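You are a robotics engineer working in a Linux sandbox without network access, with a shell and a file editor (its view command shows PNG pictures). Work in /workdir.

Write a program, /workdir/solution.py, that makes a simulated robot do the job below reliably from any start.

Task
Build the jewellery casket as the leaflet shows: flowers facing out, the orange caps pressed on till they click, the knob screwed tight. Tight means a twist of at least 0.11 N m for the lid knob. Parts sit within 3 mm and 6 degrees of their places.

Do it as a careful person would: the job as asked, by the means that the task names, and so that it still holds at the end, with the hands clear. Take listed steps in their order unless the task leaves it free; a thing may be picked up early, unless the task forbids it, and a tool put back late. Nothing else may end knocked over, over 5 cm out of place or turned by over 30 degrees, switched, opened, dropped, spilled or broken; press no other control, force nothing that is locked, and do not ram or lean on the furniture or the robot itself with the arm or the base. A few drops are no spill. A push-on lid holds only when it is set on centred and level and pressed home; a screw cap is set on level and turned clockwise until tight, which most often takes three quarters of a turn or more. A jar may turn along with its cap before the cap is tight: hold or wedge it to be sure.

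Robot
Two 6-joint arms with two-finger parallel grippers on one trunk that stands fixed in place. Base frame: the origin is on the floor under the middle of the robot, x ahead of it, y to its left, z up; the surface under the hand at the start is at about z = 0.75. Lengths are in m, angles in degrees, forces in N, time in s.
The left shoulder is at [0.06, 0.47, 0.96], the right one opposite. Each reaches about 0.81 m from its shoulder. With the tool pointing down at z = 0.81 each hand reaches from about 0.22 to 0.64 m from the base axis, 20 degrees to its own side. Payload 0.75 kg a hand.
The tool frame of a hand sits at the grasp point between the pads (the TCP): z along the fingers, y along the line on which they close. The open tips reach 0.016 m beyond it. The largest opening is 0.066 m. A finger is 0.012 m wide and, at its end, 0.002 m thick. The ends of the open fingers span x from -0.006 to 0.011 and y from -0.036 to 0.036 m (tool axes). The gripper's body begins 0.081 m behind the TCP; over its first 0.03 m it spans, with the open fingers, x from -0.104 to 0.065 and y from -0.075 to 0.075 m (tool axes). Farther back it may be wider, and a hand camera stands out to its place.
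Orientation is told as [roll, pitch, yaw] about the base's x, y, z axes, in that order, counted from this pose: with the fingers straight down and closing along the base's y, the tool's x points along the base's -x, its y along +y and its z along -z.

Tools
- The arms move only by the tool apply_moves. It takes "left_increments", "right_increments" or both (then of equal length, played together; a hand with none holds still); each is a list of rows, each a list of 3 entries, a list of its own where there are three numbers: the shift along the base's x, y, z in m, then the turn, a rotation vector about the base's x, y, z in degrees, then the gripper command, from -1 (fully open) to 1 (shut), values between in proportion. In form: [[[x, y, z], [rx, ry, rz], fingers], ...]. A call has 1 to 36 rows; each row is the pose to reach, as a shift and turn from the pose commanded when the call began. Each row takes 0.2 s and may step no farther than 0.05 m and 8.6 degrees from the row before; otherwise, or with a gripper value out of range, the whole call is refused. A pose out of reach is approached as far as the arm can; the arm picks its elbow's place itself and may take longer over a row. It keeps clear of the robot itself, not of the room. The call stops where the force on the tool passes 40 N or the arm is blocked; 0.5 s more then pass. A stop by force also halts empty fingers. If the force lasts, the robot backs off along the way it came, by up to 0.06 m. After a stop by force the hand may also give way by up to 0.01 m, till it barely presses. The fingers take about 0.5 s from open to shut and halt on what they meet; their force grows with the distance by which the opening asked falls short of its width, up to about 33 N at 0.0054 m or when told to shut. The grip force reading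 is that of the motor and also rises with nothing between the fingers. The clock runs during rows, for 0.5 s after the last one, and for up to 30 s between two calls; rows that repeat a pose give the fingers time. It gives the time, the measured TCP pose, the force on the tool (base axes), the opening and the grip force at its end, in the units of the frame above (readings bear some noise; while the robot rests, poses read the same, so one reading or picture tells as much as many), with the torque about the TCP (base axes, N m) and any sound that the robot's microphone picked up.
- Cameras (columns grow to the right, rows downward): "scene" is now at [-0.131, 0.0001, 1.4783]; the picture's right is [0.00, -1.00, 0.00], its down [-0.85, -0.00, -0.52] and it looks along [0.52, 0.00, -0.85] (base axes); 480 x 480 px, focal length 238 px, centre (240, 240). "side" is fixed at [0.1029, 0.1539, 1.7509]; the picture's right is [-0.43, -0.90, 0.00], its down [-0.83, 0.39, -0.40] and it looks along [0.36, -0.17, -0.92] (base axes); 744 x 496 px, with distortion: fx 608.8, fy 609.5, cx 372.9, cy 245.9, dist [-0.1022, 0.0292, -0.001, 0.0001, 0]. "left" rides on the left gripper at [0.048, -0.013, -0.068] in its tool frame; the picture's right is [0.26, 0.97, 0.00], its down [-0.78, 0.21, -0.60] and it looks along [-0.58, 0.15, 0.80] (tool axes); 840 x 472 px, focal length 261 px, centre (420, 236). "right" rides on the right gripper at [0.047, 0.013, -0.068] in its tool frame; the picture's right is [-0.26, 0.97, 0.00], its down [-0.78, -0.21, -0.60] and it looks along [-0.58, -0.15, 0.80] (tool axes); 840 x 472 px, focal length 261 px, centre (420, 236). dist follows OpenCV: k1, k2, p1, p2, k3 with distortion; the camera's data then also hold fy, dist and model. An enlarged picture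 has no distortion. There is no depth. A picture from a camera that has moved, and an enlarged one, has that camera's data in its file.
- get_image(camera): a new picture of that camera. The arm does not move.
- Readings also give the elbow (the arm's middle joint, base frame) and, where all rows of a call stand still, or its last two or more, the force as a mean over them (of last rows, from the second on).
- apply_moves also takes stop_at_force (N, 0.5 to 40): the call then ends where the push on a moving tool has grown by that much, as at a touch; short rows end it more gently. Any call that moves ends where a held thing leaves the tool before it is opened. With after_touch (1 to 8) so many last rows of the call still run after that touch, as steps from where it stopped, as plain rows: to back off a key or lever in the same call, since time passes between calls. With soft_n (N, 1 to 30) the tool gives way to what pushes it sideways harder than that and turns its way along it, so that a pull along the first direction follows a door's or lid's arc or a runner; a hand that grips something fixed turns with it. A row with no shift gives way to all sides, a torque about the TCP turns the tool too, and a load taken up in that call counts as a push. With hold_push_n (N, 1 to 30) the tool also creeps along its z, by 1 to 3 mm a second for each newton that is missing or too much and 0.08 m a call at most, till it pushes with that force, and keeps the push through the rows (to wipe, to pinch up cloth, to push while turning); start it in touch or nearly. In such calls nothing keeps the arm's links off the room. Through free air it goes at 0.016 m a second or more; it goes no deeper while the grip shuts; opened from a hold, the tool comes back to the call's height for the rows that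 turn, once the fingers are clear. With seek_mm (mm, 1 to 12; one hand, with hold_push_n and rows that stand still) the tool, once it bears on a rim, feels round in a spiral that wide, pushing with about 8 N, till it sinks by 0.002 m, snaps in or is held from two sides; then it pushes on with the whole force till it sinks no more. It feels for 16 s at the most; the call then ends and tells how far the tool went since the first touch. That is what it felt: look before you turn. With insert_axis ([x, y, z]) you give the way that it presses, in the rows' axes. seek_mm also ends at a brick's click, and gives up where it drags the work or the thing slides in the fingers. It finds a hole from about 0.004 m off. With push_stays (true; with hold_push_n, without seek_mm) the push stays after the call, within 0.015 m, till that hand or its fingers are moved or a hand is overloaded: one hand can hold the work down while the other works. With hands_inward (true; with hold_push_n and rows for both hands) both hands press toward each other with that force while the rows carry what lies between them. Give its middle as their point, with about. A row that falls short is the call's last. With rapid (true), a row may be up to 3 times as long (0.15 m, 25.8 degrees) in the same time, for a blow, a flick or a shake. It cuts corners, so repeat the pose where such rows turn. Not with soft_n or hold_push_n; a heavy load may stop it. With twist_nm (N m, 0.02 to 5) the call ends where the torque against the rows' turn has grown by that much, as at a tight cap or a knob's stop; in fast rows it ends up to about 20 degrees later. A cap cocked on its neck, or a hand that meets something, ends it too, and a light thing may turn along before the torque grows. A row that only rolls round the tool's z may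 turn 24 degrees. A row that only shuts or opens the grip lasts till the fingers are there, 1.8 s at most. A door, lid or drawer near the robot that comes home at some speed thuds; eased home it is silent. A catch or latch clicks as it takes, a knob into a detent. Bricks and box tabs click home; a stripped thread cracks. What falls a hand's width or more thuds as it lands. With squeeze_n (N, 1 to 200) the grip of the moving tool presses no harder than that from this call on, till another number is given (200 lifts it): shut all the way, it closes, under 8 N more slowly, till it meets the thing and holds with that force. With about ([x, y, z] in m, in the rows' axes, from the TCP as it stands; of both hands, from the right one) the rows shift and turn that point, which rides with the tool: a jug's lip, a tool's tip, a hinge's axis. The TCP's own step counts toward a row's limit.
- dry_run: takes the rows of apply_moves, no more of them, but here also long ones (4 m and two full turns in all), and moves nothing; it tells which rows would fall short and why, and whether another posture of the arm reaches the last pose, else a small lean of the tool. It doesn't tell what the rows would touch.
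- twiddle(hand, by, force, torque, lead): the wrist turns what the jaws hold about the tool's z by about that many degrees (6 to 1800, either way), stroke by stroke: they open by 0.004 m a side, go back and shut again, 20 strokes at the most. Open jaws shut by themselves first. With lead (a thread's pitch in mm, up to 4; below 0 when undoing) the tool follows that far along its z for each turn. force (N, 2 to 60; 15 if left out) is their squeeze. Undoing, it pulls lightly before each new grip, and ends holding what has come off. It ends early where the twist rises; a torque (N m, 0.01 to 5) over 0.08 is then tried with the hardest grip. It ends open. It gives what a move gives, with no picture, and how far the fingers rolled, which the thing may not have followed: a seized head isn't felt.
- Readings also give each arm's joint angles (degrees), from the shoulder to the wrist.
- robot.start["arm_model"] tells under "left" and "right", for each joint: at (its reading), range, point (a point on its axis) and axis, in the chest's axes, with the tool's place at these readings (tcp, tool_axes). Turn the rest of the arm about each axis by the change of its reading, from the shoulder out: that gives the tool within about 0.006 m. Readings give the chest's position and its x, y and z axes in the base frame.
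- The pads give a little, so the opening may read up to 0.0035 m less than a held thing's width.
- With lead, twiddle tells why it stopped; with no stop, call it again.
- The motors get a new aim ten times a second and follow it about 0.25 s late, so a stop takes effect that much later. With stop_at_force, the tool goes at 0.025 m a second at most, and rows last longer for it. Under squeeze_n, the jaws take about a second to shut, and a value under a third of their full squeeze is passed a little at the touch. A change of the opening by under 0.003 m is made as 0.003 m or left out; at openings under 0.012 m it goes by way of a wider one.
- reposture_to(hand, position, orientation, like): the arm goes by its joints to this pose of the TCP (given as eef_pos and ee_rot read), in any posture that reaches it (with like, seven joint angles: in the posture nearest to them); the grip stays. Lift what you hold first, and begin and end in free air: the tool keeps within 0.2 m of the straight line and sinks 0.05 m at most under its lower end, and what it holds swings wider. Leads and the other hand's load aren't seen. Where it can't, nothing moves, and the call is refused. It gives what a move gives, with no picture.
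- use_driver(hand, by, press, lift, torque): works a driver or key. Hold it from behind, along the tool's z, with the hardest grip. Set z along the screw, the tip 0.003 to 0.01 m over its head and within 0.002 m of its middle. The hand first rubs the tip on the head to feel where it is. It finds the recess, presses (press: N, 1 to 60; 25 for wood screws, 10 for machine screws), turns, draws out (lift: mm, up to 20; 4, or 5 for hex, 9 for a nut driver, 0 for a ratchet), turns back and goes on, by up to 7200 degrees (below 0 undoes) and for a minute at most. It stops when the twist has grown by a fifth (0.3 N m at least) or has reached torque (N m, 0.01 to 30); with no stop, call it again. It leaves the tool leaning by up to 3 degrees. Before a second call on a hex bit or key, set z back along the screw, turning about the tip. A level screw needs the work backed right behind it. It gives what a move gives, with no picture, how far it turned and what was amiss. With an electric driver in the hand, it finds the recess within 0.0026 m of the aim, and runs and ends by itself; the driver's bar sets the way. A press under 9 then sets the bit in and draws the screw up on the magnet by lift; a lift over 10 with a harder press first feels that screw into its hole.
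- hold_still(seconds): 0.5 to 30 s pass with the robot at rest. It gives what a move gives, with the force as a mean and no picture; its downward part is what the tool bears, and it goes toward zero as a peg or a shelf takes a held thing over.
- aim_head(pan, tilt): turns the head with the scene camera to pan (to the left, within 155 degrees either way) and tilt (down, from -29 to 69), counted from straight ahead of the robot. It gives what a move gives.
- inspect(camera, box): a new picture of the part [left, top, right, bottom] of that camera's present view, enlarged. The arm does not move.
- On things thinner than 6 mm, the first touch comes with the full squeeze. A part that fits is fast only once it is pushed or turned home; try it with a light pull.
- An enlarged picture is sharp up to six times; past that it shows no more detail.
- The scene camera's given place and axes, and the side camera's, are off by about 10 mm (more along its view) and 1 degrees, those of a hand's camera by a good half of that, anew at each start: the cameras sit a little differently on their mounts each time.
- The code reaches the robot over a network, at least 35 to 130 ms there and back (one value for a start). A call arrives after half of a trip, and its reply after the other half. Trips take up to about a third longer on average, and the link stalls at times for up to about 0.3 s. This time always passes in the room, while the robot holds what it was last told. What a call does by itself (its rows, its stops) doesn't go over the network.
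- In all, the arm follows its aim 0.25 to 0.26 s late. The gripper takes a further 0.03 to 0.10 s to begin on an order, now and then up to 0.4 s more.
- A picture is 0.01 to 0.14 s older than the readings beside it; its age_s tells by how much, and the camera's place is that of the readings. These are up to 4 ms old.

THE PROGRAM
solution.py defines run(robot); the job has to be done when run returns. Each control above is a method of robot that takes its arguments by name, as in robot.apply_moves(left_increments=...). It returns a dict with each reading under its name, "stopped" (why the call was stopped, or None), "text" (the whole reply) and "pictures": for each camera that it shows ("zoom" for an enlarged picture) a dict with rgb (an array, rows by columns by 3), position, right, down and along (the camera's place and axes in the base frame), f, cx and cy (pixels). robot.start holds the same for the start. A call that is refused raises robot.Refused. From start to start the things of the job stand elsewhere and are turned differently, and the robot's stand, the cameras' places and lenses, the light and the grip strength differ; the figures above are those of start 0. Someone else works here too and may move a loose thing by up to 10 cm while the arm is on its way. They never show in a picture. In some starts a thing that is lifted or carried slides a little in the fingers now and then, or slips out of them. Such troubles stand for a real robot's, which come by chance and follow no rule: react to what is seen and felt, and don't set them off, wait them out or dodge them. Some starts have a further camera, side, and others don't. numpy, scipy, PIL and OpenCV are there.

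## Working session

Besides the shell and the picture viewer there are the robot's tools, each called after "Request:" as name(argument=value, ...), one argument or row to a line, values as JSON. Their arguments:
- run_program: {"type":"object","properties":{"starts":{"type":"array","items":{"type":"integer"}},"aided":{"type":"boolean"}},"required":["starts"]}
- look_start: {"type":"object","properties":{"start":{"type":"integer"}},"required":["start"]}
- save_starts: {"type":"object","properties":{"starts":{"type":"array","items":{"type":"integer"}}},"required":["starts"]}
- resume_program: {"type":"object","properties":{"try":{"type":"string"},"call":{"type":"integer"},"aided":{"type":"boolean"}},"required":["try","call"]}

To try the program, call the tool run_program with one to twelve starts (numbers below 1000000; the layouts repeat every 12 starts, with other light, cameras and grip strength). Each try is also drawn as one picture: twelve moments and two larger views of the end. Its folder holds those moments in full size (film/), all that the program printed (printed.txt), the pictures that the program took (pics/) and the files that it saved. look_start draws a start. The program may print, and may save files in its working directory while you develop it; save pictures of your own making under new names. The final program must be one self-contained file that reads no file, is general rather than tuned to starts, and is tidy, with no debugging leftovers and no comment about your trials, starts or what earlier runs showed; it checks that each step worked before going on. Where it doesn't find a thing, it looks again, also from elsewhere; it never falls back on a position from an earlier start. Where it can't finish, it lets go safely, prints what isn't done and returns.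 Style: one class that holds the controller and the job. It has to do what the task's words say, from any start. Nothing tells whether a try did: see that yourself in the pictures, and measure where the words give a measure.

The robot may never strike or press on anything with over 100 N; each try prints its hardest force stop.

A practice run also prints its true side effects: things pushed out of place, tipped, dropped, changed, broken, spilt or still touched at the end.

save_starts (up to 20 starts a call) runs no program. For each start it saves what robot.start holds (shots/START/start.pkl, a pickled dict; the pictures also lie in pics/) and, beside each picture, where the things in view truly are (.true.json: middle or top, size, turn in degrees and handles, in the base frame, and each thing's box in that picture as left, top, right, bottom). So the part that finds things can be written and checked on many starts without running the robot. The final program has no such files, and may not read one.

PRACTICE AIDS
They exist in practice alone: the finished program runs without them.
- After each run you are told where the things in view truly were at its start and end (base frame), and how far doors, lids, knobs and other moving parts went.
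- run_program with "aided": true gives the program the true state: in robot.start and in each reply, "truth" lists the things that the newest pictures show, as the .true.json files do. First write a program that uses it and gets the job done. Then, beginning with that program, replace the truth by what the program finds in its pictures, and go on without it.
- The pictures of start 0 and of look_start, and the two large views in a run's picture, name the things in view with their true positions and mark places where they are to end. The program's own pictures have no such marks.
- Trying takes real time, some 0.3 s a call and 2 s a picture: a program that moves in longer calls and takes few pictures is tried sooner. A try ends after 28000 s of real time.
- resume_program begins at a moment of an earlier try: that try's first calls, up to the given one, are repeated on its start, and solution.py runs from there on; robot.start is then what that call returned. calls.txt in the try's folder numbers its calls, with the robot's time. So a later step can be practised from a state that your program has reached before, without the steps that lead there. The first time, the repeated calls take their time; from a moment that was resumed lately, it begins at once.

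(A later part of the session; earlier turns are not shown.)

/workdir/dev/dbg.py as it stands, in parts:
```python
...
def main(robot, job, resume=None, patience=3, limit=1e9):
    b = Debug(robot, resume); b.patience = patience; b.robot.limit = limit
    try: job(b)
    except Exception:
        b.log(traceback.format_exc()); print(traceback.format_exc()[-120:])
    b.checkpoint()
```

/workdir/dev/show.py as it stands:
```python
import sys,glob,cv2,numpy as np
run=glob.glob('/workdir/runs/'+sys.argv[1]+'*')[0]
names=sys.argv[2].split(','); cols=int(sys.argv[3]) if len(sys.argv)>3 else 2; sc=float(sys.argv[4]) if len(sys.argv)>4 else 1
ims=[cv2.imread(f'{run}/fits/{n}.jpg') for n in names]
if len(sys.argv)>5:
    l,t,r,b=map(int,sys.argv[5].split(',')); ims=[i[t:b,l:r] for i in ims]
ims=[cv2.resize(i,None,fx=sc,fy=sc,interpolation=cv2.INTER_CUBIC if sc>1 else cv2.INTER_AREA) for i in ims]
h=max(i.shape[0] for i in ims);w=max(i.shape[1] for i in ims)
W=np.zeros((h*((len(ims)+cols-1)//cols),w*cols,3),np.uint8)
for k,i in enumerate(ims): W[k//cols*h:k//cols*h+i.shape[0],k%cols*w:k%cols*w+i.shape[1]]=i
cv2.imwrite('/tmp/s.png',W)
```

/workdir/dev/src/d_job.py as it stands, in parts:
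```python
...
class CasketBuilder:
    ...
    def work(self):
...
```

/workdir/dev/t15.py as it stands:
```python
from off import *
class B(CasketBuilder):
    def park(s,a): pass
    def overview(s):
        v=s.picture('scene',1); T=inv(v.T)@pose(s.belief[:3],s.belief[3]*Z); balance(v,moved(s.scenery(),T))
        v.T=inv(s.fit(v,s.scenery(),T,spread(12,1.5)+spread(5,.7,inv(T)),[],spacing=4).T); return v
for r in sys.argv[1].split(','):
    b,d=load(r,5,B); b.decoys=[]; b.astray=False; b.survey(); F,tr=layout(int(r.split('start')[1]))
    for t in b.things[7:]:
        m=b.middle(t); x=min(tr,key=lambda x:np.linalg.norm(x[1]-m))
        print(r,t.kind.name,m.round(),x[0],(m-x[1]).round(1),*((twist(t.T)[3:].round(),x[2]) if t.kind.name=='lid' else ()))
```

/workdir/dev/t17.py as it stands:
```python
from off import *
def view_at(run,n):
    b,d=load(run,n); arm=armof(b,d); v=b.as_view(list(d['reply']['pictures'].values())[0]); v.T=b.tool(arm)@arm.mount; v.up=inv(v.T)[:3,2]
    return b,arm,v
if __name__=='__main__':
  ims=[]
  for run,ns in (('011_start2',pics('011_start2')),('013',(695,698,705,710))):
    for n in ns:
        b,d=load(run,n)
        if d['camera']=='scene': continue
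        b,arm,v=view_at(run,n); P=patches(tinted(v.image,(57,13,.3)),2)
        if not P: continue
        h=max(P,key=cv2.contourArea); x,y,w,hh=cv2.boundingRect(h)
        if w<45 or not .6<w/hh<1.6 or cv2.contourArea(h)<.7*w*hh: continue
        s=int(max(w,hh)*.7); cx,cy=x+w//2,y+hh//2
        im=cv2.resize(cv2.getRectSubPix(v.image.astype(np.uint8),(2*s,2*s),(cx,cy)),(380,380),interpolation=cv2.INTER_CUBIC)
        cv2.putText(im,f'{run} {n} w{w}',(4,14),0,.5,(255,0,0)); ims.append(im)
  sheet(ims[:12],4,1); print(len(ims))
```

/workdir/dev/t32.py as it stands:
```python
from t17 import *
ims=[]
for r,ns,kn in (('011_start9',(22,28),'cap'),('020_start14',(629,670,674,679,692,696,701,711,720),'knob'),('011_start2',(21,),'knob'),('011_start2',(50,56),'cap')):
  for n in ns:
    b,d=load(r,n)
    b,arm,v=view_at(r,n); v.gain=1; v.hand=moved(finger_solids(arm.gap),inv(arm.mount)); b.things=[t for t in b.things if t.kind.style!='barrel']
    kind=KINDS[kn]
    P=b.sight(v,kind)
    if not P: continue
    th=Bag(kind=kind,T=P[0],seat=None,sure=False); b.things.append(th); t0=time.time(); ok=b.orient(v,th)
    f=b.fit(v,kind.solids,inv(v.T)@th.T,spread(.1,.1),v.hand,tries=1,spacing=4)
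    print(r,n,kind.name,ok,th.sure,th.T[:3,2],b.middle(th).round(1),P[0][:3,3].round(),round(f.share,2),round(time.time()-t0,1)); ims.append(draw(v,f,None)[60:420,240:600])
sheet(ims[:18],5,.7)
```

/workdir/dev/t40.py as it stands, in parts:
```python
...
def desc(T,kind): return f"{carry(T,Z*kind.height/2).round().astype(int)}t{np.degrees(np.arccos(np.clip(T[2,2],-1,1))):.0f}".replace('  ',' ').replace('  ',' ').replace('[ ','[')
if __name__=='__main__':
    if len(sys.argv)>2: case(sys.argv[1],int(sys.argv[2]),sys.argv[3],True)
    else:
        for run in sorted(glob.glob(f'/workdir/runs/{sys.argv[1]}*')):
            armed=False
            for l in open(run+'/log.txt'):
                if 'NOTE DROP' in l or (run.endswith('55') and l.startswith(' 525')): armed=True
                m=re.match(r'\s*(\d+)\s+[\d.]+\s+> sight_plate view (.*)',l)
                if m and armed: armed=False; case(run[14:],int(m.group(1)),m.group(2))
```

```bash
cd /workdir/dev; python3 t9.py 0,1,2,9 2>&1 | cut -c170-400; grep -n "None\|FAIL" t9.py | head
```

```text
 cap:l-30 cap:r0/-9(3)> cap:l-10 cap:r40(3) cap:r-20 lid:l25 knob:l30 25s
0(6) cap:r0/-10(4)> cap:l-20 cap:r-10/-7(3)> cap:l-10 cap:r-30 lid:l20 knob:l30 42s
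:l15 knob:r-50/40(19)> knob:l-60/30 15s
p:l-40(5)[578,537] cap:r40(3) cap:r20(16)> cap:r-50/40 cap:r42/-20(17)> cap:r-50/40 lid:l35 knob:r40 34s
5:    k=leg.thing.kind; T=leg.to@slanted(k,np.sign(leg.grip[1,0]),RIM+7,SLANT)@leg.grip if k.style=='plate' and leg.seat is not None else leg.to@leg.grip
19:            b.things.append(Bag(kind=k,T=T,seat=None,sure=True))
26:                if leg is None:
31:                out.append(f"{kind.name.replace('long ','L').replace('short ','S')[:4]}:{leg.arm.name[0]}{l[0]:.0f}"+(f'/{l[1]:.0f}' if abs(l[0]-l[1])>1 else '')+(f'd{leg.drop}' if leg.drop else '')+(f'({leg.cost:.0f})' if leg.cost>3 else '')+('>' if leg.seat is None else '')+far(b,leg))
33:                if leg.seat is not None: th.T=th.seat=leg.seat; break
```

```bash
cd /workdir/dev; (time python3 t15.py 023_start36 023_start38 023_start45) 2>&1 | cut -c1-220 | tail -30; (time python3 t32.py) 2>&1 | tail -8 | cut -c1-200
```

```text
023_start36 lid [-168.  227.   24.] painted lid [-1.3 -0.4  2. ] [   2.    1. -171.] 189.0
023_start36 cap [ -17. -184.    8.] corner cap [ 0.7 -0.8 -1. ]
023_start36 cap [-183. -236.    8.] corner cap [-1.2  0.  -1. ]
023_start36 cap [-153. -175.    8.] corner cap [-1.4 -0.3 -1. ]
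023_start36 knob [-190.  -15.   10.] lid knob [ 0.9 -0.4 -1. ]

real	0m0.726s
user	0m0.876s
sys	0m0.048s
020_start14 720 knob True True [-0. -0. -1.] [ 153.5 -346.5    4.4] [ 157. -350.   -8.] 0.96 0.3
011_start2 21 knob True True [-0. -0. -1.] [ 153.4 -345.7    5.8] [ 152. -347.   -8.] 0.94 0.5
011_start2 50 cap True True [0. 0. 1.] [ -98.9 -154.9    7.6] [ -99. -155.   -0.] 0.98 0.1
011_start2 56 cap True True [0. 0. 1.] [ -98.7 -154.4    7.2] [ -99. -155.   -0.] 0.97 0.1

real	0m4.843s
user	0m5.211s
sys	0m0.212s
```

```bash
cd /workdir; cat > solution.py <<'EOF'
import sys; sys.path.insert(0,'/workdir/dev')
from dbg import *
def run(robot): main(robot, lambda b: b.work(), patience=12)
EOF
rm -rf dev/src_ctx8; cp -r dev/src dev/src_ctx8
```

```text
(no output)
```

Request:
run_program(
  starts=[60,61,62,63,64,65,66,67,68,69,70,71],
  aided=true,
)

```text
start 60: the program ran to its end; ended at 1387 s after 947 calls; force stops 0; side effects: none; picture: runs/025_start60/film.png
truly, at the start (base frame, m): long painted panel middle [0.606, 0.275, 0.783], turned -90.0 degrees; long painted panel middle [0.551, 0.275, 0.783], turned -90.0 degrees; short painted panel middle [0.606, -0.125, 0.783], turned -90.0 degrees; short painted panel middle [0.546, -0.125, 0.783], turned -90.0 degrees; long divider middle [0.496, 0.275, 0.779], turned -90.0 degrees; short divider middle [0.606, -0.25, 0.779], turned -90.0 degrees; short divider middle [0.546, -0.25, 0.779], turned -90.0 degrees; painted lid middle [0.369, 0.277, 0.78], turned 99.0 degrees; corner cap middle [0.518, -0.133, 0.767], turned 121.0 degrees; corner cap middle [0.354, -0.186, 0.767], turned -173.0 degrees; corner cap middle [0.384, -0.125, 0.767], turned 76.0 degrees; corner cap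 middle [0.574, -0.242, 0.767], turned 153.0 degrees; lid knob middle [0.345, 0.035, 0.769], turned -127.0 degrees; grey project board middle [0.491, 0.05, 0.759], turned -90.0 degrees; casket frame middle [0.536, 0.05, 0.792], turned -90.0 degrees; casket leaflet middle [0.74, 0.08, 0.874], turned -90.0 degrees
truly, at the end (base frame, m): long painted panel middle [0.485, 0.051, 0.793], turned -92.0 degrees; long painted panel middle [0.586, 0.047, 0.793], turned 88.0 degrees; short painted panel middle [0.538, 0.125, 0.793], turned 178.0 degrees; short painted panel middle [0.533, -0.026, 0.793], turned -2.0 degrees; long divider middle [0.535, 0.049, 0.789], turned -92.0 degrees; short divider middle [0.536, 0.074, 0.789], turned -2.0 degrees; short divider middle [0.534, 0.024, 0.789], turned -2.0 degrees; painted lid middle [0.535, 0.05, 0.823], turned -93.0 degrees; corner cap middle [0.582, -0.028, 0.829], turned 166.0 degrees; corner cap middle [0.488, 0.126, 0.829], turned -173.0 degrees; corner cap middle [0.588, 0.122, 0.829], turned 89.0 degrees; corner cap middle [0.482, -0.024, 0.829], turned -165.0 degrees; lid knob middle [0.535, 0.05, 0.839], turned -40.0 degrees; painted t-shirt middle [0.453, 0.589, 0.782], its own corners (two of the hem, then the upper outer ends) [[0.374, 0.585, 0.751], [0.446, 0.593, 0.751], [0.502, 0.491, 0.751], [0.398, 0.666, 0.751]], the middle of its top edge [0.537, 0.567, 0.755], 20% lying open; polishing cloth middle [0.471, -0.605, 0.768], its own corners [[0.403, -0.53, 0.755], [0.385, -0.613, 0.756], [0.552, -0.627, 0.751], [0.512, -0.507, 0.751]], 24% lying open

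start 61: the program ran to its end; ended at 1281 s after 848 calls; force stops 0; side effects: none; picture: runs/025_start61/film.png
truly, at the start (base frame, m): long painted panel middle [0.606, 0.325, 0.783], turned -90.0 degrees; long painted panel middle [0.551, 0.325, 0.783], turned -90.0 degrees; short painted panel middle [0.606, -0.075, 0.783], turned -90.0 degrees; short painted panel middle [0.546, -0.075, 0.783], turned -90.0 degrees; long divider middle [0.496, 0.325, 0.779], turned -90.0 degrees; short divider middle [0.606, -0.2, 0.779], turned -90.0 degrees; short divider middle [0.546, -0.2, 0.779], turned -90.0 degrees; painted lid middle [0.386, 0.397, 0.778], turned -135.0 degrees; corner cap middle [0.504, -0.032, 0.767], turned 142.0 degrees; corner cap middle [0.571, -0.215, 0.767], turned -11.0 degrees; corner cap middle [0.516, -0.075, 0.767], turned -130.0 degrees; corner cap middle [0.388, -0.211, 0.767], turned 82.0 degrees; lid knob middle [0.454, -0.047, 0.769], turned 17.0 degrees; grey project board middle [0.491, 0.1, 0.759], turned -90.0 degrees; casket frame middle [0.536, 0.1, 0.792], turned -90.0 degrees
truly, at the end (base frame, m): long painted panel middle [0.487, 0.099, 0.793], turned -90.0 degrees; long painted panel middle [0.588, 0.099, 0.793], turned 90.0 degrees; short painted panel middle [0.538, 0.174, 0.793], turned 180.0 degrees; short painted panel middle [0.537, 0.024, 0.793], turned 0.0 degrees; long divider middle [0.538, 0.098, 0.789], turned 90.0 degrees; short divider middle [0.538, 0.123, 0.789], turned 0.0 degrees; short divider middle [0.538, 0.073, 0.789], turned 0.0 degrees; painted lid middle [0.538, 0.098, 0.822], turned -90.0 degrees; corner cap middle [0.487, 0.174, 0.829], turned -171.0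 degrees; corner cap middle [0.487, 0.024, 0.829], turned 34.0 degrees; corner cap middle [0.587, 0.174, 0.829], turned -70.0 degrees; corner cap middle [0.587, 0.024, 0.829], turned -14.0 degrees; lid knob middle [0.538, 0.098, 0.839], turned -133.0 degrees; painted t-shirt middle [0.453, 0.639, 0.782], its own corners (two of the hem, then the upper outer ends) [[0.374, 0.635, 0.751], [0.446, 0.643, 0.751], [0.502, 0.541, 0.751], [0.398, 0.716, 0.751]], the middle of its top edge [0.537, 0.617, 0.755], 20% lying open; polishing cloth middle [0.471, -0.555, 0.768], its own corners [[0.403, -0.48, 0.755], [0.385, -0.563, 0.756], [0.553, -0.576, 0.751], [0.512, -0.457, 0.751]], 24% lying open

start 62: the program ran to its end; ended at 1220 s after 782 calls; force stops 0; side effects: none; picture: runs/025_start62/film.png
truly, at the start (base frame, m): long painted panel middle [0.556, 0.325, 0.783], turned -90.0 degrees; long painted panel middle [0.501, 0.325, 0.783], turned -90.0 degrees; short painted panel middle [0.556, -0.075, 0.783], turned -90.0 degrees; short painted panel middle [0.496, -0.075, 0.783], turned -90.0 degrees; long divider middle [0.446, 0.325, 0.779], turned -90.0 degrees; short divider middle [0.556, -0.2, 0.779], turned -90.0 degrees; short divider middle [0.496, -0.2, 0.779], turned -90.0 degrees; painted lid middle [0.356, 0.325, 0.78], turned -90.0 degrees; corner cap middle [0.387, -0.055, 0.767], turned -131.0 degrees; corner cap middle [0.358, -0.119, 0.767], turned -81.0 degrees; corner cap middle [0.422, -0.04, 0.767], turned -117.0 degrees; corner cap middle [0.355, -0.177, 0.767], turned 37.0 degrees; lid knob middle [0.639, -0.245, 0.761], turned -28.0 degrees; grey project board middle [0.441, 0.1, 0.759], turned -90.0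 degrees; casket frame middle [0.486, 0.1, 0.792], turned -90.0 degrees; casket leaflet middle [0.69, 0.13, 0.874], turned -90.0 degrees
truly, at the end (base frame, m): long painted panel middle [0.436, 0.1, 0.793], turned -90.0 degrees; long painted panel middle [0.537, 0.1, 0.793], turned 90.0 degrees; short painted panel middle [0.487, 0.175, 0.793], turned 180.0 degrees; short painted panel middle [0.487, 0.024, 0.793], turned 0.0 degrees; long divider middle [0.487, 0.099, 0.789], turned -90.0 degrees; short divider middle [0.487, 0.124, 0.789], turned 0.0 degrees; short divider middle [0.487, 0.074, 0.789], turned -1.0 degrees; painted lid middle [0.487, 0.099, 0.822], turned -91.0 degrees; corner cap middle [0.537, 0.024, 0.829], turned -153.0 degrees; corner cap middle [0.437, 0.175, 0.829], turned -156.0 degrees; corner cap middle [0.537, 0.174, 0.829], turned 131.0 degrees; corner cap middle [0.437, 0.025, 0.829], turned -157.0 degrees; lid knob middle [0.487, 0.099, 0.839], turned 129.0 degrees; painted t-shirt middle [0.403, 0.639, 0.782], its own corners (two of the hem, then the upper outer ends) [[0.324, 0.635, 0.751], [0.396, 0.643, 0.751], [0.452, 0.541, 0.751], [0.348, 0.716, 0.751]], the middle of its top edge [0.487, 0.617, 0.755], 20% lying open; polishing cloth middle [0.421, -0.555, 0.768], its own corners [[0.353, -0.48, 0.755], [0.335, -0.563, 0.756], [0.503, -0.576, 0.751], [0.462, -0.457, 0.751]], 24% lying open; pencil middle [0.53, 0.72, 0.754], turned -86.0 degrees

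start 63: the program ran to its end; ended at 1071 s after 746 calls; force stops 0; side effects: none; picture: runs/025_start63/film.png
truly, at the start (base frame, m): long painted panel middle [0.506, 0.425, 0.783], turned -90.0 degrees; long painted panel middle [0.451, 0.425, 0.783], turned -90.0 degrees; short painted panel middle [0.506, 0.025, 0.783], turned -90.0 degrees; short painted panel middle [0.446, 0.025, 0.783], turned -90.0 degrees; long divider middle [0.396, 0.425, 0.779], turned -90.0 degrees; short divider middle [0.506, -0.1, 0.779], turned -90.0 degrees; short divider middle [0.446, -0.1, 0.779], turned -90.0 degrees; painted lid middle [0.277, 0.371, 0.779], turned -84.0 degrees; corner cap middle [0.413, 0.019, 0.767], turned 142.0 degrees; corner cap middle [0.298, -0.088, 0.767], turned -16.0 degrees; corner cap middle [0.239, 0.081, 0.767], turned 180.0 degrees; corner cap middle [0.518, -0.168, 0.767], turned -7.0 degrees; lid knob middle [0.238, 0.165, 0.769], turned 132.0 degrees; casket frame middle [0.436, 0.2, 0.792], turned -90.0 degrees; grey project board middle [0.391, 0.2, 0.759], turned -90.0 degrees; blue paint jar lid middle [0.625, -0.075, 0.785], turned -80.0 degrees
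truly, at the end (base frame, m): long painted panel middle [0.488, 0.198, 0.793], turned 89.0 degrees; long painted panel middle [0.387, 0.2, 0.793], turned -91.0 degrees; short painted panel middle [0.437, 0.124, 0.793], turned -1.0 degrees; short painted panel middle [0.438, 0.275, 0.793], turned 179.0 degrees; long divider middle [0.437, 0.198, 0.789], turned -91.0 degrees; short divider middle [0.438, 0.223, 0.789], turned 0.0 degrees; short divider middle [0.437, 0.173, 0.789], turned 0.0 degrees; painted lid middle [0.438, 0.198, 0.823], turned -91.0 degrees; corner cap middle [0.487, 0.124, 0.829], turned 127.0 degrees; corner cap middle [0.488, 0.274, 0.829], turned 134.0 degrees; corner cap middle [0.387, 0.125, 0.829], turned -119.0 degrees; corner cap middle [0.388, 0.275, 0.829], turned 42.0 degrees; lid knob middle [0.438, 0.198, 0.839], turned -20.0 degrees; polishing cloth middle [0.371, -0.455, 0.768], its own corners [[0.303, -0.38, 0.755], [0.285, -0.463, 0.756], [0.452, -0.477, 0.751], [0.412, -0.357, 0.751]], 24% lying open; painted t-shirt middle [0.353, 0.739, 0.782], its own corners (two of the hem, then the upper outer ends) [[0.274, 0.735, 0.751], [0.346, 0.743, 0.751], [0.402, 0.641, 0.751], [0.298, 0.816, 0.751]], the middle of its top edge [0.437, 0.717, 0.755], 20% lying open

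start 64: the program ran to its end; ended at 1046 s after 718 calls; force stops 0; side effects: none; picture: runs/025_start64/film.png
truly, at the start (base frame, m): long painted panel middle [0.506, 0.225, 0.783], turned -90.0 degrees; long painted panel middle [0.451, 0.225, 0.783], turned -90.0 degrees; short painted panel middle [0.506, -0.175, 0.783], turned -90.0 degrees; short painted panel middle [0.446, -0.175, 0.783], turned -90.0 degrees; long divider middle [0.396, 0.225, 0.779], turned -90.0 degrees; short divider middle [0.506, -0.3, 0.779], turned -90.0 degrees; short divider middle [0.446, -0.3, 0.779], turned -90.0 degrees; painted lid middle [0.321, 0.303, 0.777], turned -81.0 degrees; corner cap middle [0.395, -0.137, 0.767], turned -64.0 degrees; corner cap middle [0.243, -0.021, 0.767], turned 126.0 degrees; corner cap middle [0.304, -0.323, 0.767], turned -41.0 degrees; corner cap middle [0.273, -0.156, 0.767], turned 124.0 degrees; lid knob middle [0.266, -0.213, 0.769], turned -77.0 degrees; grey project board middle [0.391, 0.0, 0.759], turned -90.0 degrees; casket frame middle [0.436, 0.0, 0.792], turned -90.0 degrees; casket leaflet middle [0.64, 0.03, 0.874], turned -90.0 degrees
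truly, at the end (base frame, m): long painted panel middle [0.386, 0.002, 0.793], turned -92.0 degrees; long painted panel middle [0.487, -0.001, 0.793], turned 88.0 degrees; short painted panel middle [0.435, -0.075, 0.793], turned -2.0 degrees; short painted panel middle [0.439, 0.075, 0.793], turned 178.0 degrees; long divider middle [0.437, 0.001, 0.789], turned -92.0 degrees; short divider middle [0.438, 0.026, 0.789], turned 178.0 degrees; short divider middle [0.436, -0.025, 0.789], turned 179.0 degrees; painted lid middle [0.436, 0.0, 0.822], turned -93.0 degrees; corner cap middle [0.484, -0.076, 0.829], turned -51.0 degrees; corner cap middle [0.488, 0.074, 0.829], turned 139.0 degrees; corner cap middle [0.388, 0.077, 0.829], turned -149.0 degrees; corner cap middle [0.384, -0.073, 0.829], turned 111.0 degrees; lid knob middle [0.436, 0.0, 0.839], turned -49.0 degrees; painted t-shirt middle [0.353, 0.539, 0.782], its own corners (two of the hem, then the upper outer ends) [[0.274, 0.535, 0.751], [0.346, 0.543, 0.751], [0.402, 0.441, 0.751], [0.298, 0.616, 0.751]], the middle of its top edge [0.437, 0.517, 0.755], 20% lying open; polishing cloth middle [0.371, -0.655, 0.768], its own corners [[0.303, -0.58, 0.755], [0.284, -0.663, 0.756], [0.452, -0.677, 0.751], [0.412, -0.557, 0.751]], 24% lying open; pencil middle [0.48, 0.62, 0.754], turned -86.0 degrees

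start 65: the program ran to its end; ended at 1121 s after 760 calls; force stops 0; side effects: none; picture: runs/025_start65/film.png
truly, at the start (base frame, m): long painted panel middle [0.506, 0.325, 0.783], turned -90.0 degrees; long painted panel middle [0.451, 0.325, 0.783], turned -90.0 degrees; short painted panel middle [0.506, -0.075, 0.783], turned -90.0 degrees; short painted panel middle [0.446, -0.075, 0.783], turned -90.0 degrees; long divider middle [0.396, 0.325, 0.779], turned -90.0 degrees; short divider middle [0.506, -0.2, 0.779], turned -90.0 degrees; short divider middle [0.446, -0.2, 0.779], turned -90.0 degrees; painted lid middle [0.308, 0.304, 0.78], turned -105.0 degrees; corner cap middle [0.301, -0.224, 0.767], turned 123.0 degrees; corner cap middle [0.398, -0.124, 0.767], turned 71.0 degrees; corner cap middle [0.334, 0.013, 0.767], turned -95.0 degrees; corner cap middle [0.357, -0.025, 0.767], turned 34.0 degrees; lid knob middle [0.348, -0.088, 0.769], turned -174.0 degrees; casket frame middle [0.436, 0.1, 0.792], turned -90.0 degrees; grey project board middle [0.391, 0.1, 0.759], turned -90.0 degrees; casket leaflet middle [0.64, 0.13, 0.874], turned -90.0 degrees
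truly, at the end (base frame, m): long painted panel middle [0.487, 0.098, 0.793], turned 90.0 degrees; long painted panel middle [0.387, 0.099, 0.793], turned -90.0 degrees; short painted panel middle [0.437, 0.024, 0.793], turned 0.0 degrees; short painted panel middle [0.437, 0.174, 0.793], turned 180.0 degrees; long divider middle [0.438, 0.098, 0.789], turned -90.0 degrees; short divider middle [0.438, 0.122, 0.789], turned 0.0 degrees; short divider middle [0.438, 0.073, 0.789], turned 0.0 degrees; painted lid middle [0.438, 0.098, 0.822], turned -90.0 degrees; corner cap middle [0.387, 0.174, 0.829], turned 162.0 degrees; corner cap middle [0.487, 0.174, 0.829], turned -14.0 degrees; corner cap middle [0.387, 0.024, 0.829], turned -126.0 degrees; corner cap middle [0.487, 0.024, 0.829], turned 4.0 degrees; lid knob middle [0.438, 0.098, 0.839], turned 9.0 degrees; painted t-shirt middle [0.353, 0.639, 0.782], its own corners (two of the hem, then the upper outer ends) [[0.274, 0.635, 0.751], [0.346, 0.643, 0.751], [0.402, 0.541, 0.751], [0.298, 0.716, 0.751]], the middle of its top edge [0.437, 0.617, 0.755], 20% lying open; polishing cloth middle [0.371, -0.555, 0.768], its own corners [[0.303, -0.48, 0.755], [0.285, -0.563, 0.756], [0.452, -0.577, 0.751], [0.412, -0.457, 0.751]], 24% lying open; pencil middle [0.48, 0.72, 0.754], turned -86.0 degrees
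Stopped because the knob is tight, but it or the lid is not seen to be in its place. Not done: knob

start 66: the program ran to its end; ended at 1310 s after 862 calls; force stops 0; side effects: none; picture: runs/025_start66/film.png
truly, at the start (base frame, m): long painted panel middle [0.556, 0.325, 0.783], turned -90.0 degrees; long painted panel middle [0.501, 0.325, 0.783], turned -90.0 degrees; short painted panel middle [0.556, -0.075, 0.783], turned -90.0 degrees; short painted panel middle [0.496, -0.075, 0.783], turned -90.0 degrees; long divider middle [0.446, 0.325, 0.779], turned -90.0 degrees; short divider middle [0.556, -0.2, 0.779], turned -90.0 degrees; short divider middle [0.496, -0.2, 0.779], turned -90.0 degrees; painted lid middle [0.371, 0.367, 0.78], turned 93.0 degrees; corner cap middle [0.454, -0.06, 0.767], turned 103.0 degrees; corner cap middle [0.316, -0.077, 0.767], turned -110.0 degrees; corner cap middle [0.39, -0.2, 0.767], turned 174.0 degrees; corner cap middle [0.344, -0.229, 0.767], turned -11.0 degrees; lid knob middle [0.465, -0.221, 0.769], turned -20.0 degrees; grey project board middle [0.441, 0.1, 0.759], turned -90.0 degrees; casket frame middle [0.486, 0.1, 0.792], turned -90.0 degrees; cotton bud middle [0.635, -0.26, 0.752], turned 70.0 degrees
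truly, at the end (base frame, m): long painted panel middle [0.436, 0.102, 0.793], turned -92.0 degrees; long painted panel middle [0.537, 0.099, 0.793], turned 88.0 degrees; short painted panel middle [0.489, 0.175, 0.793], turned 178.0 degrees; short painted panel middle [0.485, 0.025, 0.793], turned -2.0 degrees; long divider middle [0.487, 0.099, 0.789], turned -92.0 degrees; short divider middle [0.487, 0.123, 0.789], turned -2.0 degrees; short divider middle [0.486, 0.073, 0.789], turned -2.0 degrees; painted lid middle [0.487, 0.099, 0.822], turned -93.0 degrees; corner cap middle [0.439, 0.176, 0.829], turned 172.0 degrees; corner cap middle [0.534, 0.023, 0.829], turned -118.0 degrees; corner cap middle [0.434, 0.026, 0.829], turned -37.0 degrees; corner cap middle [0.539, 0.173, 0.829], turned 35.0 degrees; lid knob middle [0.487, 0.099, 0.839], turned -128.0 degrees; painted t-shirt middle [0.403, 0.639, 0.782], its own corners (two of the hem, then the upper outer ends) [[0.324, 0.635, 0.751], [0.396, 0.643, 0.751], [0.452, 0.541, 0.751], [0.348, 0.716, 0.751]], the middle of its top edge [0.487, 0.617, 0.755], 20% lying open; polishing cloth middle [0.421, -0.555, 0.768], its own corners [[0.353, -0.48, 0.755], [0.335, -0.563, 0.756], [0.502, -0.577, 0.751], [0.462, -0.457, 0.751]], 24% lying open; pencil middle [0.53, 0.72, 0.754], turned -86.0 degrees

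start 67: the program ran to its end; ended at 1086 s after 737 calls; force stops 0; side effects: none; picture: runs/025_start67/film.png
truly, at the start (base frame, m): long painted panel middle [0.506, 0.375, 0.783], turned -90.0 degrees; long painted panel middle [0.451, 0.375, 0.783], turned -90.0 degrees; short painted panel middle [0.506, -0.025, 0.783], turned -90.0 degrees; short painted panel middle [0.446, -0.025, 0.783], turned -90.0 degrees; long divider middle [0.396, 0.375, 0.779], turned -90.0 degrees; short divider middle [0.506, -0.15, 0.779], turned -90.0 degrees; short divider middle [0.446, -0.15, 0.779], turned -90.0 degrees; painted lid middle [0.289, 0.354, 0.78], turned -56.0 degrees; corner cap middle [0.324, -0.182, 0.767], turned -95.0 degrees; corner cap middle [0.395, -0.2, 0.767], turned -118.0 degrees; corner cap middle [0.326, 0.06, 0.767], turned 23.0 degrees; corner cap middle [0.414, -0.053, 0.767], turned 73.0 degrees; lid knob middle [0.289, 0.021, 0.769], turned -177.0 degrees; casket frame middle [0.436, 0.15, 0.792], turned -90.0 degrees; grey project board middle [0.391, 0.15, 0.759], turned -90.0 degrees; blue paint jar lid middle [0.625, -0.125, 0.785], turned -80.0 degrees
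truly, at the end (base frame, m): long painted panel middle [0.487, 0.149, 0.793], turned 91.0 degrees; long painted panel middle [0.386, 0.149, 0.793], turned -89.0 degrees; short painted panel middle [0.438, 0.074, 0.793], turned 1.0 degrees; short painted panel middle [0.436, 0.225, 0.793], turned -179.0 degrees; long divider middle [0.437, 0.148, 0.789], turned -89.0 degrees; short divider middle [0.436, 0.173, 0.789], turned 1.0 degrees; short divider middle [0.437, 0.123, 0.789], turned 1.0 degrees; painted lid middle [0.436, 0.15, 0.822], turned -89.0 degrees; corner cap middle [0.386, 0.224, 0.829], turned 132.0 degrees; corner cap middle [0.388, 0.074, 0.829], turned 63.0 degrees; corner cap middle [0.488, 0.075, 0.829], turned 39.0 degrees; corner cap middle [0.486, 0.225, 0.829], turned -36.0 degrees; lid knob middle [0.436, 0.15, 0.839], turned 20.0 degrees; polishing cloth middle [0.371, -0.505, 0.768], its own corners [[0.303, -0.43, 0.755], [0.285, -0.513, 0.756], [0.452, -0.527, 0.751], [0.412, -0.407, 0.751]], 24% lying open; painted t-shirt middle [0.353, 0.689, 0.782], its own corners (two of the hem, then the upper outer ends) [[0.274, 0.685, 0.751], [0.346, 0.693, 0.751], [0.402, 0.591, 0.751], [0.298, 0.766, 0.751]], the middle of its top edge [0.437, 0.667, 0.755], 20% lying open; pencil middle [0.48, 0.77, 0.754], turned -86.0 degrees

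start 68: the program ran to its end; ended at 1178 s after 804 calls; force stops 0; side effects: none; picture: runs/025_start68/film.png
truly, at the start (base frame, m): long painted panel middle [0.556, 0.275, 0.783], turned -90.0 degrees; long painted panel middle [0.501, 0.275, 0.783], turned -90.0 degrees; short painted panel middle [0.556, -0.125, 0.783], turned -90.0 degrees; short painted panel middle [0.496, -0.125, 0.783], turned -90.0 degrees; long divider middle [0.446, 0.275, 0.779], turned -90.0 degrees; short divider middle [0.556, -0.25, 0.779], turned -90.0 degrees; short divider middle [0.496, -0.25, 0.779], turned -90.0 degrees; painted lid middle [0.324, 0.227, 0.78], turned -101.0 degrees; corner cap middle [0.318, -0.238, 0.767], turned 137.0 degrees; corner cap middle [0.378, -0.109, 0.767], turned 100.0 degrees; corner cap middle [0.377, -0.197, 0.767], turned -111.0 degrees; corner cap middle [0.415, -0.119, 0.767], turned -65.0 degrees; lid knob middle [0.414, -0.302, 0.769], turned 140.0 degrees; grey project board middle [0.441, 0.05, 0.759], turned -90.0 degrees; casket frame middle [0.486, 0.05, 0.792], turned -90.0 degrees; casket leaflet middle [0.69, 0.08, 0.874], turned -90.0 degrees
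truly, at the end (base frame, m): long painted panel middle [0.437, 0.049, 0.793], turned -90.0 degrees; long painted panel middle [0.537, 0.049, 0.793], turned 90.0 degrees; short painted panel middle [0.487, 0.124, 0.793], turned -180.0 degrees; short painted panel middle [0.487, -0.026, 0.793], turned 0.0 degrees; long divider middle [0.487, 0.05, 0.789], turned -90.0 degrees; short divider middle [0.487, 0.075, 0.789], turned -1.0 degrees; short divider middle [0.487, 0.024, 0.789], turned 0.0 degrees; painted lid middle [0.488, 0.048, 0.822], turned -90.0 degrees; corner cap middle [0.537, -0.026, 0.829], turned -58.0 degrees; corner cap middle [0.537, 0.124, 0.829], turned 86.0 degrees; corner cap middle [0.437, -0.026, 0.829], turned 115.0 degrees; corner cap middle [0.437, 0.124, 0.829], turned 10.0 degrees; lid knob middle [0.488, 0.048, 0.839], turned 140.0 degrees; painted t-shirt middle [0.403, 0.589, 0.782], its own corners (two of the hem, then the upper outer ends) [[0.324, 0.585, 0.751], [0.396, 0.593, 0.751], [0.452, 0.491, 0.751], [0.348, 0.666, 0.751]], the middle of its top edge [0.487, 0.567, 0.755], 20% lying open; polishing cloth middle [0.421, -0.605, 0.768], its own corners [[0.353, -0.53, 0.755], [0.335, -0.613, 0.756], [0.502, -0.627, 0.751], [0.462, -0.507, 0.751]], 24% lying open; pencil middle [0.53, 0.67, 0.754], turned -86.0 degrees

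start 69: the program ran to its end; ended at 1549 s after 991 calls; force stops 0; side effects: none; picture: runs/025_start69/film.png
truly, at the start (base frame, m): long painted panel middle [0.606, 0.225, 0.783], turned -90.0 degrees; long painted panel middle [0.551, 0.225, 0.783], turned -90.0 degrees; short painted panel middle [0.606, -0.175, 0.783], turned -90.0 degrees; short painted panel middle [0.546, -0.175, 0.783], turned -90.0 degrees; long divider middle [0.496, 0.225, 0.779], turned -90.0 degrees; short divider middle [0.606, -0.3, 0.779], turned -90.0 degrees; short divider middle [0.546, -0.3, 0.779], turned -90.0 degrees; painted lid middle [0.398, 0.302, 0.777], turned -167.0 degrees; corner cap middle [0.35, -0.167, 0.767], turned -118.0 degrees; corner cap middle [0.665, -0.251, 0.758], turned -80.0 degrees; corner cap middle [0.492, -0.345, 0.767], turned -94.0 degrees; corner cap middle [0.415, -0.402, 0.759], turned -93.0 degrees; lid knob middle [0.359, -0.121, 0.769], turned 90.0 degrees; grey project board middle [0.491, 0.0, 0.759], turned -90.0 degrees; casket frame middle [0.536, 0.0, 0.792], turned -90.0 degrees; casket leaflet middle [0.74, 0.03, 0.874], turned -90.0 degrees
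truly, at the end (base frame, m): long painted panel middle [0.487, -0.002, 0.793], turned -90.0 degrees; long painted panel middle [0.588, -0.003, 0.793], turned 90.0 degrees; short painted panel middle [0.538, -0.078, 0.793], turned 0.0 degrees; short painted panel middle [0.538, 0.073, 0.793], turned 180.0 degrees; long divider middle [0.537, -0.003, 0.789], turned -90.0 degrees; short divider middle [0.538, -0.029, 0.789], turned -180.0 degrees; short divider middle [0.538, 0.022, 0.789], turned 0.0 degrees; painted lid middle [0.538, -0.003, 0.823], turned -91.0 degrees; corner cap middle [0.588, 0.073, 0.829], turned -14.0 degrees; corner cap middle [0.487, -0.077, 0.829], turned -74.0 degrees; corner cap middle [0.488, 0.073, 0.829], turned 56.0 degrees; corner cap middle [0.587, -0.077, 0.829], turned 142.0 degrees; lid knob middle [0.538, -0.003, 0.839], turned -16.0 degrees; painted t-shirt middle [0.453, 0.539, 0.782], its own corners (two of the hem, then the upper outer ends) [[0.374, 0.535, 0.751], [0.446, 0.543, 0.751], [0.502, 0.441, 0.751], [0.398, 0.616, 0.751]], the middle of its top edge [0.537, 0.517, 0.755], 20% lying open; polishing cloth middle [0.471, -0.655, 0.768], its own corners [[0.403, -0.58, 0.755], [0.384, -0.663, 0.756], [0.552, -0.677, 0.751], [0.512, -0.557, 0.751]], 24% lying open

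start 70: the program ran to its end; ended at 1058 s after 743 calls; force stops 0; side effects: none; picture: runs/025_start70/film.png
truly, at the start (base frame, m): long painted panel middle [0.506, 0.375, 0.783], turned -90.0 degrees; long painted panel middle [0.451, 0.375, 0.783], turned -90.0 degrees; short painted panel middle [0.506, -0.025, 0.783], turned -90.0 degrees; short painted panel middle [0.446, -0.025, 0.783], turned -90.0 degrees; long divider middle [0.396, 0.375, 0.779], turned -90.0 degrees; short divider middle [0.506, -0.15, 0.779], turned -90.0 degrees; short divider middle [0.446, -0.15, 0.779], turned -90.0 degrees; painted lid middle [0.288, 0.468, 0.77], turned -176.0 degrees; corner cap middle [0.287, -0.108, 0.767], turned 124.0 degrees; corner cap middle [0.329, -0.098, 0.767], turned -16.0 degrees; corner cap middle [0.289, 0.052, 0.767], turned -167.0 degrees; corner cap middle [0.418, 0.016, 0.767], turned -24.0 degrees; lid knob middle [0.348, -0.199, 0.769], turned -122.0 degrees; casket frame middle [0.436, 0.15, 0.792], turned -90.0 degrees; grey project board middle [0.391, 0.15, 0.759], turned -90.0 degrees; casket leaflet middle [0.64, 0.18, 0.874], turned -90.0 degrees
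truly, at the end (base frame, m): long painted panel middle [0.487, 0.149, 0.793], turned 90.0 degrees; long painted panel middle [0.387, 0.15, 0.793], turned -90.0 degrees; short painted panel middle [0.436, 0.074, 0.793], turned 0.0 degrees; short painted panel middle [0.438, 0.225, 0.793], turned 180.0 degrees; long divider middle [0.437, 0.15, 0.789], turned -90.0 degrees; short divider middle [0.438, 0.175, 0.789], turned 0.0 degrees; short divider middle [0.437, 0.125, 0.789], turned 0.0 degrees; painted lid middle [0.438, 0.149, 0.823], turned -91.0 degrees; corner cap middle [0.487, 0.224, 0.829], turned 169.0 degrees; corner cap middle [0.387, 0.225, 0.829], turned -165.0 degrees; corner cap middle [0.486, 0.074, 0.829], turned -153.0 degrees; corner cap middle [0.386, 0.075, 0.829], turned 28.0 degrees; lid knob middle [0.438, 0.149, 0.839], turned -18.0 degrees; polishing cloth middle [0.371, -0.505, 0.768], its own corners [[0.303, -0.43, 0.755], [0.285, -0.513, 0.756], [0.452, -0.527, 0.751], [0.412, -0.407, 0.751]], 24% lying open; painted t-shirt middle [0.353, 0.689, 0.782], its own corners (two of the hem, then the upper outer ends) [[0.274, 0.685, 0.751], [0.346, 0.693, 0.751], [0.402, 0.591, 0.751], [0.298, 0.766, 0.751]], the middle of its top edge [0.437, 0.667, 0.755], 20% lying open; pencil middle [0.48, 0.77, 0.754], turned -86.0 degrees

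start 71: the program ran to its end; ended at 1265 s after 833 calls; force stops 0; side effects: none; picture: runs/025_start71/film.png
truly, at the start (base frame, m): long painted panel middle [0.556, 0.225, 0.783], turned -90.0 degrees; long painted panel middle [0.501, 0.225, 0.783], turned -90.0 degrees; short painted panel middle [0.556, -0.175, 0.783], turned -90.0 degrees; short painted panel middle [0.496, -0.175, 0.783], turned -90.0 degrees; long divider middle [0.446, 0.225, 0.779], turned -90.0 degrees; short divider middle [0.556, -0.3, 0.779], turned -90.0 degrees; short divider middle [0.496, -0.3, 0.779], turned -90.0 degrees; painted lid middle [0.367, 0.186, 0.78], turned 87.0 degrees; corner cap middle [0.314, -0.162, 0.767], turned 140.0 degrees; corner cap middle [0.349, -0.168, 0.767], turned -47.0 degrees; corner cap middle [0.525, -0.369, 0.767], turned 35.0 degrees; corner cap middle [0.464, -0.279, 0.767], turned 175.0 degrees; lid knob middle [0.378, -0.294, 0.769], turned 75.0 degrees; grey project board middle [0.441, 0.0, 0.759], turned -90.0 degrees; casket frame middle [0.486, 0.0, 0.792], turned -90.0 degrees; casket leaflet middle [0.69, 0.03, 0.874], turned -90.0 degrees
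truly, at the end (base frame, m): long painted panel middle [0.436, 0.001, 0.793], turned -91.0 degrees; long painted panel middle [0.537, 0.001, 0.793], turned 89.0 degrees; short painted panel middle [0.486, -0.074, 0.793], turned -1.0 degrees; short painted panel middle [0.487, 0.076, 0.793], turned 179.0 degrees; long divider middle [0.486, 0.0, 0.789], turned -91.0 degrees; short divider middle [0.486, -0.025, 0.789], turned 176.0 degrees; short divider middle [0.487, 0.025, 0.789], turned -1.0 degrees; painted lid middle [0.487, 0.001, 0.823], turned -92.0 degrees; corner cap middle [0.537, 0.075, 0.829], turned -161.0 degrees; corner cap middle [0.437, 0.076, 0.829], turned 82.0 degrees; corner cap middle [0.436, -0.074, 0.829], turned 67.0 degrees; corner cap middle [0.536, -0.075, 0.829], turned 25.0 degrees; lid knob middle [0.487, 0.001, 0.839], turned 73.0 degrees; painted t-shirt middle [0.403, 0.539, 0.782], its own corners (two of the hem, then the upper outer ends) [[0.324, 0.535, 0.751], [0.396, 0.543, 0.751], [0.452, 0.441, 0.751], [0.348, 0.616, 0.751]], the middle of its top edge [0.487, 0.517, 0.755], 20% lying open; polishing cloth middle [0.421, -0.655, 0.768], its own corners [[0.353, -0.58, 0.755], [0.334, -0.663, 0.756], [0.502, -0.677, 0.751], [0.462, -0.557, 0.751]], 24% lying open; pencil middle [0.53, 0.62, 0.754], turned -86.0 degrees
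```

```bash
cd /workdir/dev; grep -H "SETBACK\|STOPPED" ../runs/025_start*/log.txt | sed 's#../runs/025_##; s#/log.txt##' | cut -c1-170
```

```text
start60: 456  662.4        SETBACK Setback the short divider is not seen in the hand
start60: 939 1372.3       STOPPED apply_moves stopped in row 7 (left hand): the torque grew by the amount asked; the commanded pose is now the measured one
start63: 737 1057.2       STOPPED apply_moves stopped in row 4 (left hand): the torque grew by the amount asked; the commanded pose is now the measured one
start64: 706 1027.8       STOPPED apply_moves stopped in row 7 (right hand): the torque grew by the amount asked; the commanded pose is now the measured one
start65: 759 1113.1     SETBACK Unfinished the knob is tight, but it or the lid is not seen to be in its place
start67: 728 1071.8       STOPPED apply_moves stopped in row 3 (left hand): the torque grew by the amount asked; the commanded pose is now the measured one
start68: 797 1165.2       STOPPED apply_moves stopped in row 4 (left hand): the torque grew by the amount asked; the commanded pose is now the measured one
start69: 177  275.4       SETBACK Setback the short panel is not where it was
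start69: 501  754.5        SETBACK Setback the short divider is not where it was
start69: 605  902.3        SETBACK Setback the cap is not seen in the hand
start69: 980 1531.6       STOPPED apply_moves stopped in row 5 (left hand): the torque grew by the amount asked; the commanded pose is now the measured one
start70: 736 1046.3       STOPPED apply_moves stopped in row 4 (left hand): the torque grew by the amount asked; the commanded pose is now the measured one
start71:  82  126.7       SETBACK Setback the long panel has slid too far in the fingers
```

```bash
cd /workdir/runs/025_start65; n=$(grep -n "< tighten" log.txt | tail -1 | cut -d: -f1); tail -n +$((n-8)) log.txt | cut -c1-210 | head -70
```

```text
 743 1089.0      < turn [60.50,0.18]
 743 1089.0      > turn left T[ 2.74 -2.99 68.81 -0.    0.    0.08] T[  -0.83    3.09   23.5   142.8  -109.58    0.  ] 60.50 63.00
 744 1090.0       play 2 at [ 4.04 -1.34 94.1 ] miss [-1.07 -0.5   1.79] [0.01 0.17 0.84] dq [-0.08 -0.12 -0.14 -0.12  0.39 -0.88] F [-8.  5.  5.] gap 24.1
 744 1090.0      < turn [63.00,0.23]
 744 1090.0      > turn left T[ 2.74 -2.99 68.81 -0.    0.    0.08] T[  -0.83    3.09   23.5   142.8  -109.58    0.  ] 63.00 65.50
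 745 1091.0       play 2 at [ 4.04 -1.33 94.  ] miss [-1.16 -0.39  1.69] [0.04 0.17 0.44] dq [-0.08 -0.13 -0.11 -0.1   0.38 -0.5 ] F [-2.  0.  8.] gap 24.1
 745 1091.0      < turn [65.50,0.21]
 747 1094.1      play 6 at [  6.33  -1.08 136.6 ] miss [ 0.37 -0.14  0.12] [-0.05 -0.1  -0.19] dq [ 0.   -0.01 -0.01  0.04 -0.09  0.19] F [ 1. -1. -3.] gap 48.1
 747 1094.1     < tighten left
 749 1095.2     fit1 share 0.65 n 437 d [ 0.33  0.7  -0.17  0.13 -0.07 -0.12] sd [0.09 0.1  0.17 0.06 0.07 0.04]
 749 1095.2     fit2 share 0.61 n 43 d [-0.03  0.05  0.04  0.   -0.   -0.04] sd [0.1  0.13 0.15 0.06 0.07 0.07]
 749 1095.2     look left True site [433.34 100.64 758.43   0.5 ] frame [ 0.82 -0.79  0.05] off [ 0.93  0.02 -0.27 -1.84  1.95  1.94]
 749 1095.2     > misfit view knob
 749 1095.2      fit3 share 0.66 n 50 d [ 1.03 -2.17  3.18  0.18 -0.4  -0.  ] sd [0.25 0.25 0.71 0.73 0.9  0.4 ]
 749 1095.2      fit4 share 0.64 n 49 d [ 1.14 -2.4   3.72 -0.04 -1.34  0.07] sd [0.3  0.28 0.78 1.03 1.11 1.89]
 749 1095.2     < misfit [1.03 2.17 3.18 0.18 0.4  0.  ]
 749 1095.2     > watch left [ 1.72 -3.02 92.18] 80
 750 1097.9      play 8 at [ 18.27  24.74 168.8 ] miss [0.6  0.14 0.51] [ 0.02 -0.06 -0.01] dq [ 0.03  0.04 -0.17  0.06  0.1   0.02] F [ 7. -6. -1.] gap 66.0
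 750 1097.9     < watch True
 752 1099.0     fit1 share 0.72 n 400 d [-0.22 -0.27  0.28  0.02  0.01  0.02] sd [0.16 0.16 0.31 0.07 0.07 0.05]
 752 1099.0     fit2 share 0.34 n 12 d [ 0.05 -0.11 -0.06  0.   -0.   -0.05] sd [0.18 0.19 0.27 0.07 0.07 0.1 ]
 752 1099.0     look left True site [433.34 100.64 758.47   0.5 ] frame [ 0.82 -0.77  0.04] off [ 0.98  0.01 -0.21 -1.85  1.9   2.02]
 752 1099.0     > misfit view knob
 752 1099.0      fit3 share 0.72 n 47 d [ 1.57 -1.71  3.62 -0.14  0.96 -0.  ] sd [0.27 0.22 0.91 0.8  1.05 0.4 ]
 752 1099.0     < misfit [1.57 1.71 3.62 0.14 0.96 0.  ]
 752 1099.0     > watch left [ 2.73 -2.42 92.62] 105
 754 1108.8      play 41 at [-31.81 -12.41 193.38] miss [-0.48  2.41  0.03] [0.3  0.3  0.17] dq [ 0.14 -0.16  0.24 -0.06  0.33  0.04] F [ 2. -2. -1.] gap 66.0
 754 1108.8     < watch True
 756 1109.9     fit1 share 0.66 n 523 d [ 0.8  -2.   -0.23 -0.3  -0.1  -0.04] sd [0.14 0.13 0.24 0.06 0.09 0.03]
 756 1109.9     fit2 share 0.26 n 10 d [ 0.04  0.32 -0.08 -0.01  0.01 -0.01] sd [0.23 0.24 0.24 0.06 0.09 0.12]
 756 1109.9     look left True site [433.35 100.63 758.44   0.5 ] frame [ 0.83 -0.77  0.04] off [ 0.97  0.   -0.24 -1.75  2.23  2.01]
 756 1109.9     > misfit view knob
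 756 1109.9      fit3 share 0.68 n 34 d [ 0.53 -0.78  4.12 -0.28  0.75 -0.  ] sd [0.31 0.25 1.15 0.81 1.15 0.4 ]
 756 1109.9      fit4 share 0.68 n 34 d [ 1.49 -1.07  6.23 -1.53 -2.54 -0.13] sd [0.35 0.37 1.37 1.29 1.52 2.  ]
 756 1109.9     < misfit [0.53 0.78 4.12 0.28 0.75 0.  ]
 756 1109.9     > watch left [ 1.62 -1.46 93.11] 130
 757 1111.9      play 5 at [-36.62 -15.25 218.34] miss [-0.11  0.09 -0.13] [ 0.21  0.06 -0.21] dq [-0.03  0.1  -0.14  0.07  0.21  0.21] F [ 3. -2. -2.] gap 66.0
 757 1111.9     < watch True
 759 1113.1     fit1 share 0.67 n 505 d [ 0.19  0.38  0.15  0.01 -0.01 -0.  ] sd [0.14 0.14 0.24 0.05 0.08 0.03]
 759 1113.1     fit2 share 0.39 n 20 d [-1.   -0.04 -0.02 -0.01  0.01  0.23] sd [0.2  0.35 0.24 0.05 0.08 0.14]
 759 1113.1     look left True site [433.36 100.63 758.41   0.5 ] frame [-0.12 -0.81  0.26] off [ 0.93  0.03 -0.26 -1.75  2.21  1.98]
 759 1113.1     > misfit view knob
 759 1113.1      fit3 share 0.54 n 27 d [ 1.25 -1.05  4.1   0.01  1.97  0.01] sd [0.27 0.27 1.35 0.88 1.18 0.4 ]
 759 1113.1      fit4 share 0.58 n 29 d [ 1.14 -1.17  7.2  -0.93  2.17 -0.03] sd [0.5  0.45 1.66 1.64 2.1  2.  ]
 759 1113.1     < misfit [1.25 1.05 4.1  0.01 1.97 0.01]
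 759 1113.1     SETBACK Unfinished the knob is tight, but it or the lid is not seen to be in its place
 759 1113.1   > withdraw left
 759 1113.1   > withdraw right
 760 1121.1   play 35 at [-193.56  453.14  281.67] miss [-0.08  0.03 -0.79] [-0.22  0.15 -0.16] dq [ 0.19  0.15  0.05 -0.17  0.03  0.35] F [4. 0. 2.] gap 66.0
 760 1121.1  CHECKPOINT 760
```

```bash
cd /workdir/runs; for d in 025_start* 023_start*; do echo -n "$d: "; n=$(grep -n "< tighten" $d/log.txt | tail -1 | cut -d: -f1); [ -n "$n" ] && tail -n +$n $d/log.txt | grep "< misfit" | sed 's/.*misfit//' | tr '\n' ' '; echo; done; cd ../dev; python3 show.py 025_start65 749_3,752_3,756_3,759_3 2 1.0
```

```text
025_start60:  [0.59 0.53 0.   0.36 0.38 0.  ] 
025_start61:  [0.13 0.96 1.96 0.06 0.1  0.  ] 
025_start62:  [0.75 0.36 1.25 0.37 0.68 0.  ] 
025_start63:  [0.06 1.54 2.74 0.08 0.73 0.  ] 
025_start64:  [0.   0.2  1.13 0.03 0.43 0.01] 
025_start65:  [1.03 2.17 3.18 0.18 0.4  0.  ]  [1.57 1.71 3.62 0.14 0.96 0.  ]  [0.53 0.78 4.12 0.28 0.75 0.  ]  [1.25 1.05 4.1  0.01 1.97 0.01] 
025_start66:  [0.37 0.18 1.19 0.7  0.2  0.  ] 
025_start67:  [0.91 0.78 1.36 0.16 1.02 0.  ] 
025_start68:  [0.8  1.   1.51 0.03 0.01 0.  ] 
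025_start69:  [0.87 0.41 1.52 0.09 0.29 0.  ] 
025_start70:  [1.46 0.2  2.26 0.47 0.   0.  ] 
025_start71:  [1.56 0.31 0.95 0.78 0.3  0.12] 
023_start36:  [0.52 0.31 1.18 0.5  0.63 0.  ] 
023_start37:  [0.08 0.98 2.25 0.04 0.09 0.  ] 
023_start38: 
023_start39: 
023_start40:  [0.07 0.13 1.41 0.06 0.15 0.  ] 
023_start41:  [0.14 1.41 2.07 0.27 0.82 0.  ] 
023_start42:  [0.84 1.18 2.18 0.11 1.14 0.  ] 
023_start43:  [0.6  1.69 1.45 0.11 0.53 0.  ] 
023_start44:  [0.34 1.06 2.1  0.14 0.01 0.  ] 
023_start45:  [0.41 0.7  1.48 0.18 0.22 0.01] 
023_start46:  [1.35 0.06 2.23 0.42 0.36 0.  ] 
023_start47:  [0.1  0.23 1.21 0.05 0.23 0.01] 
```

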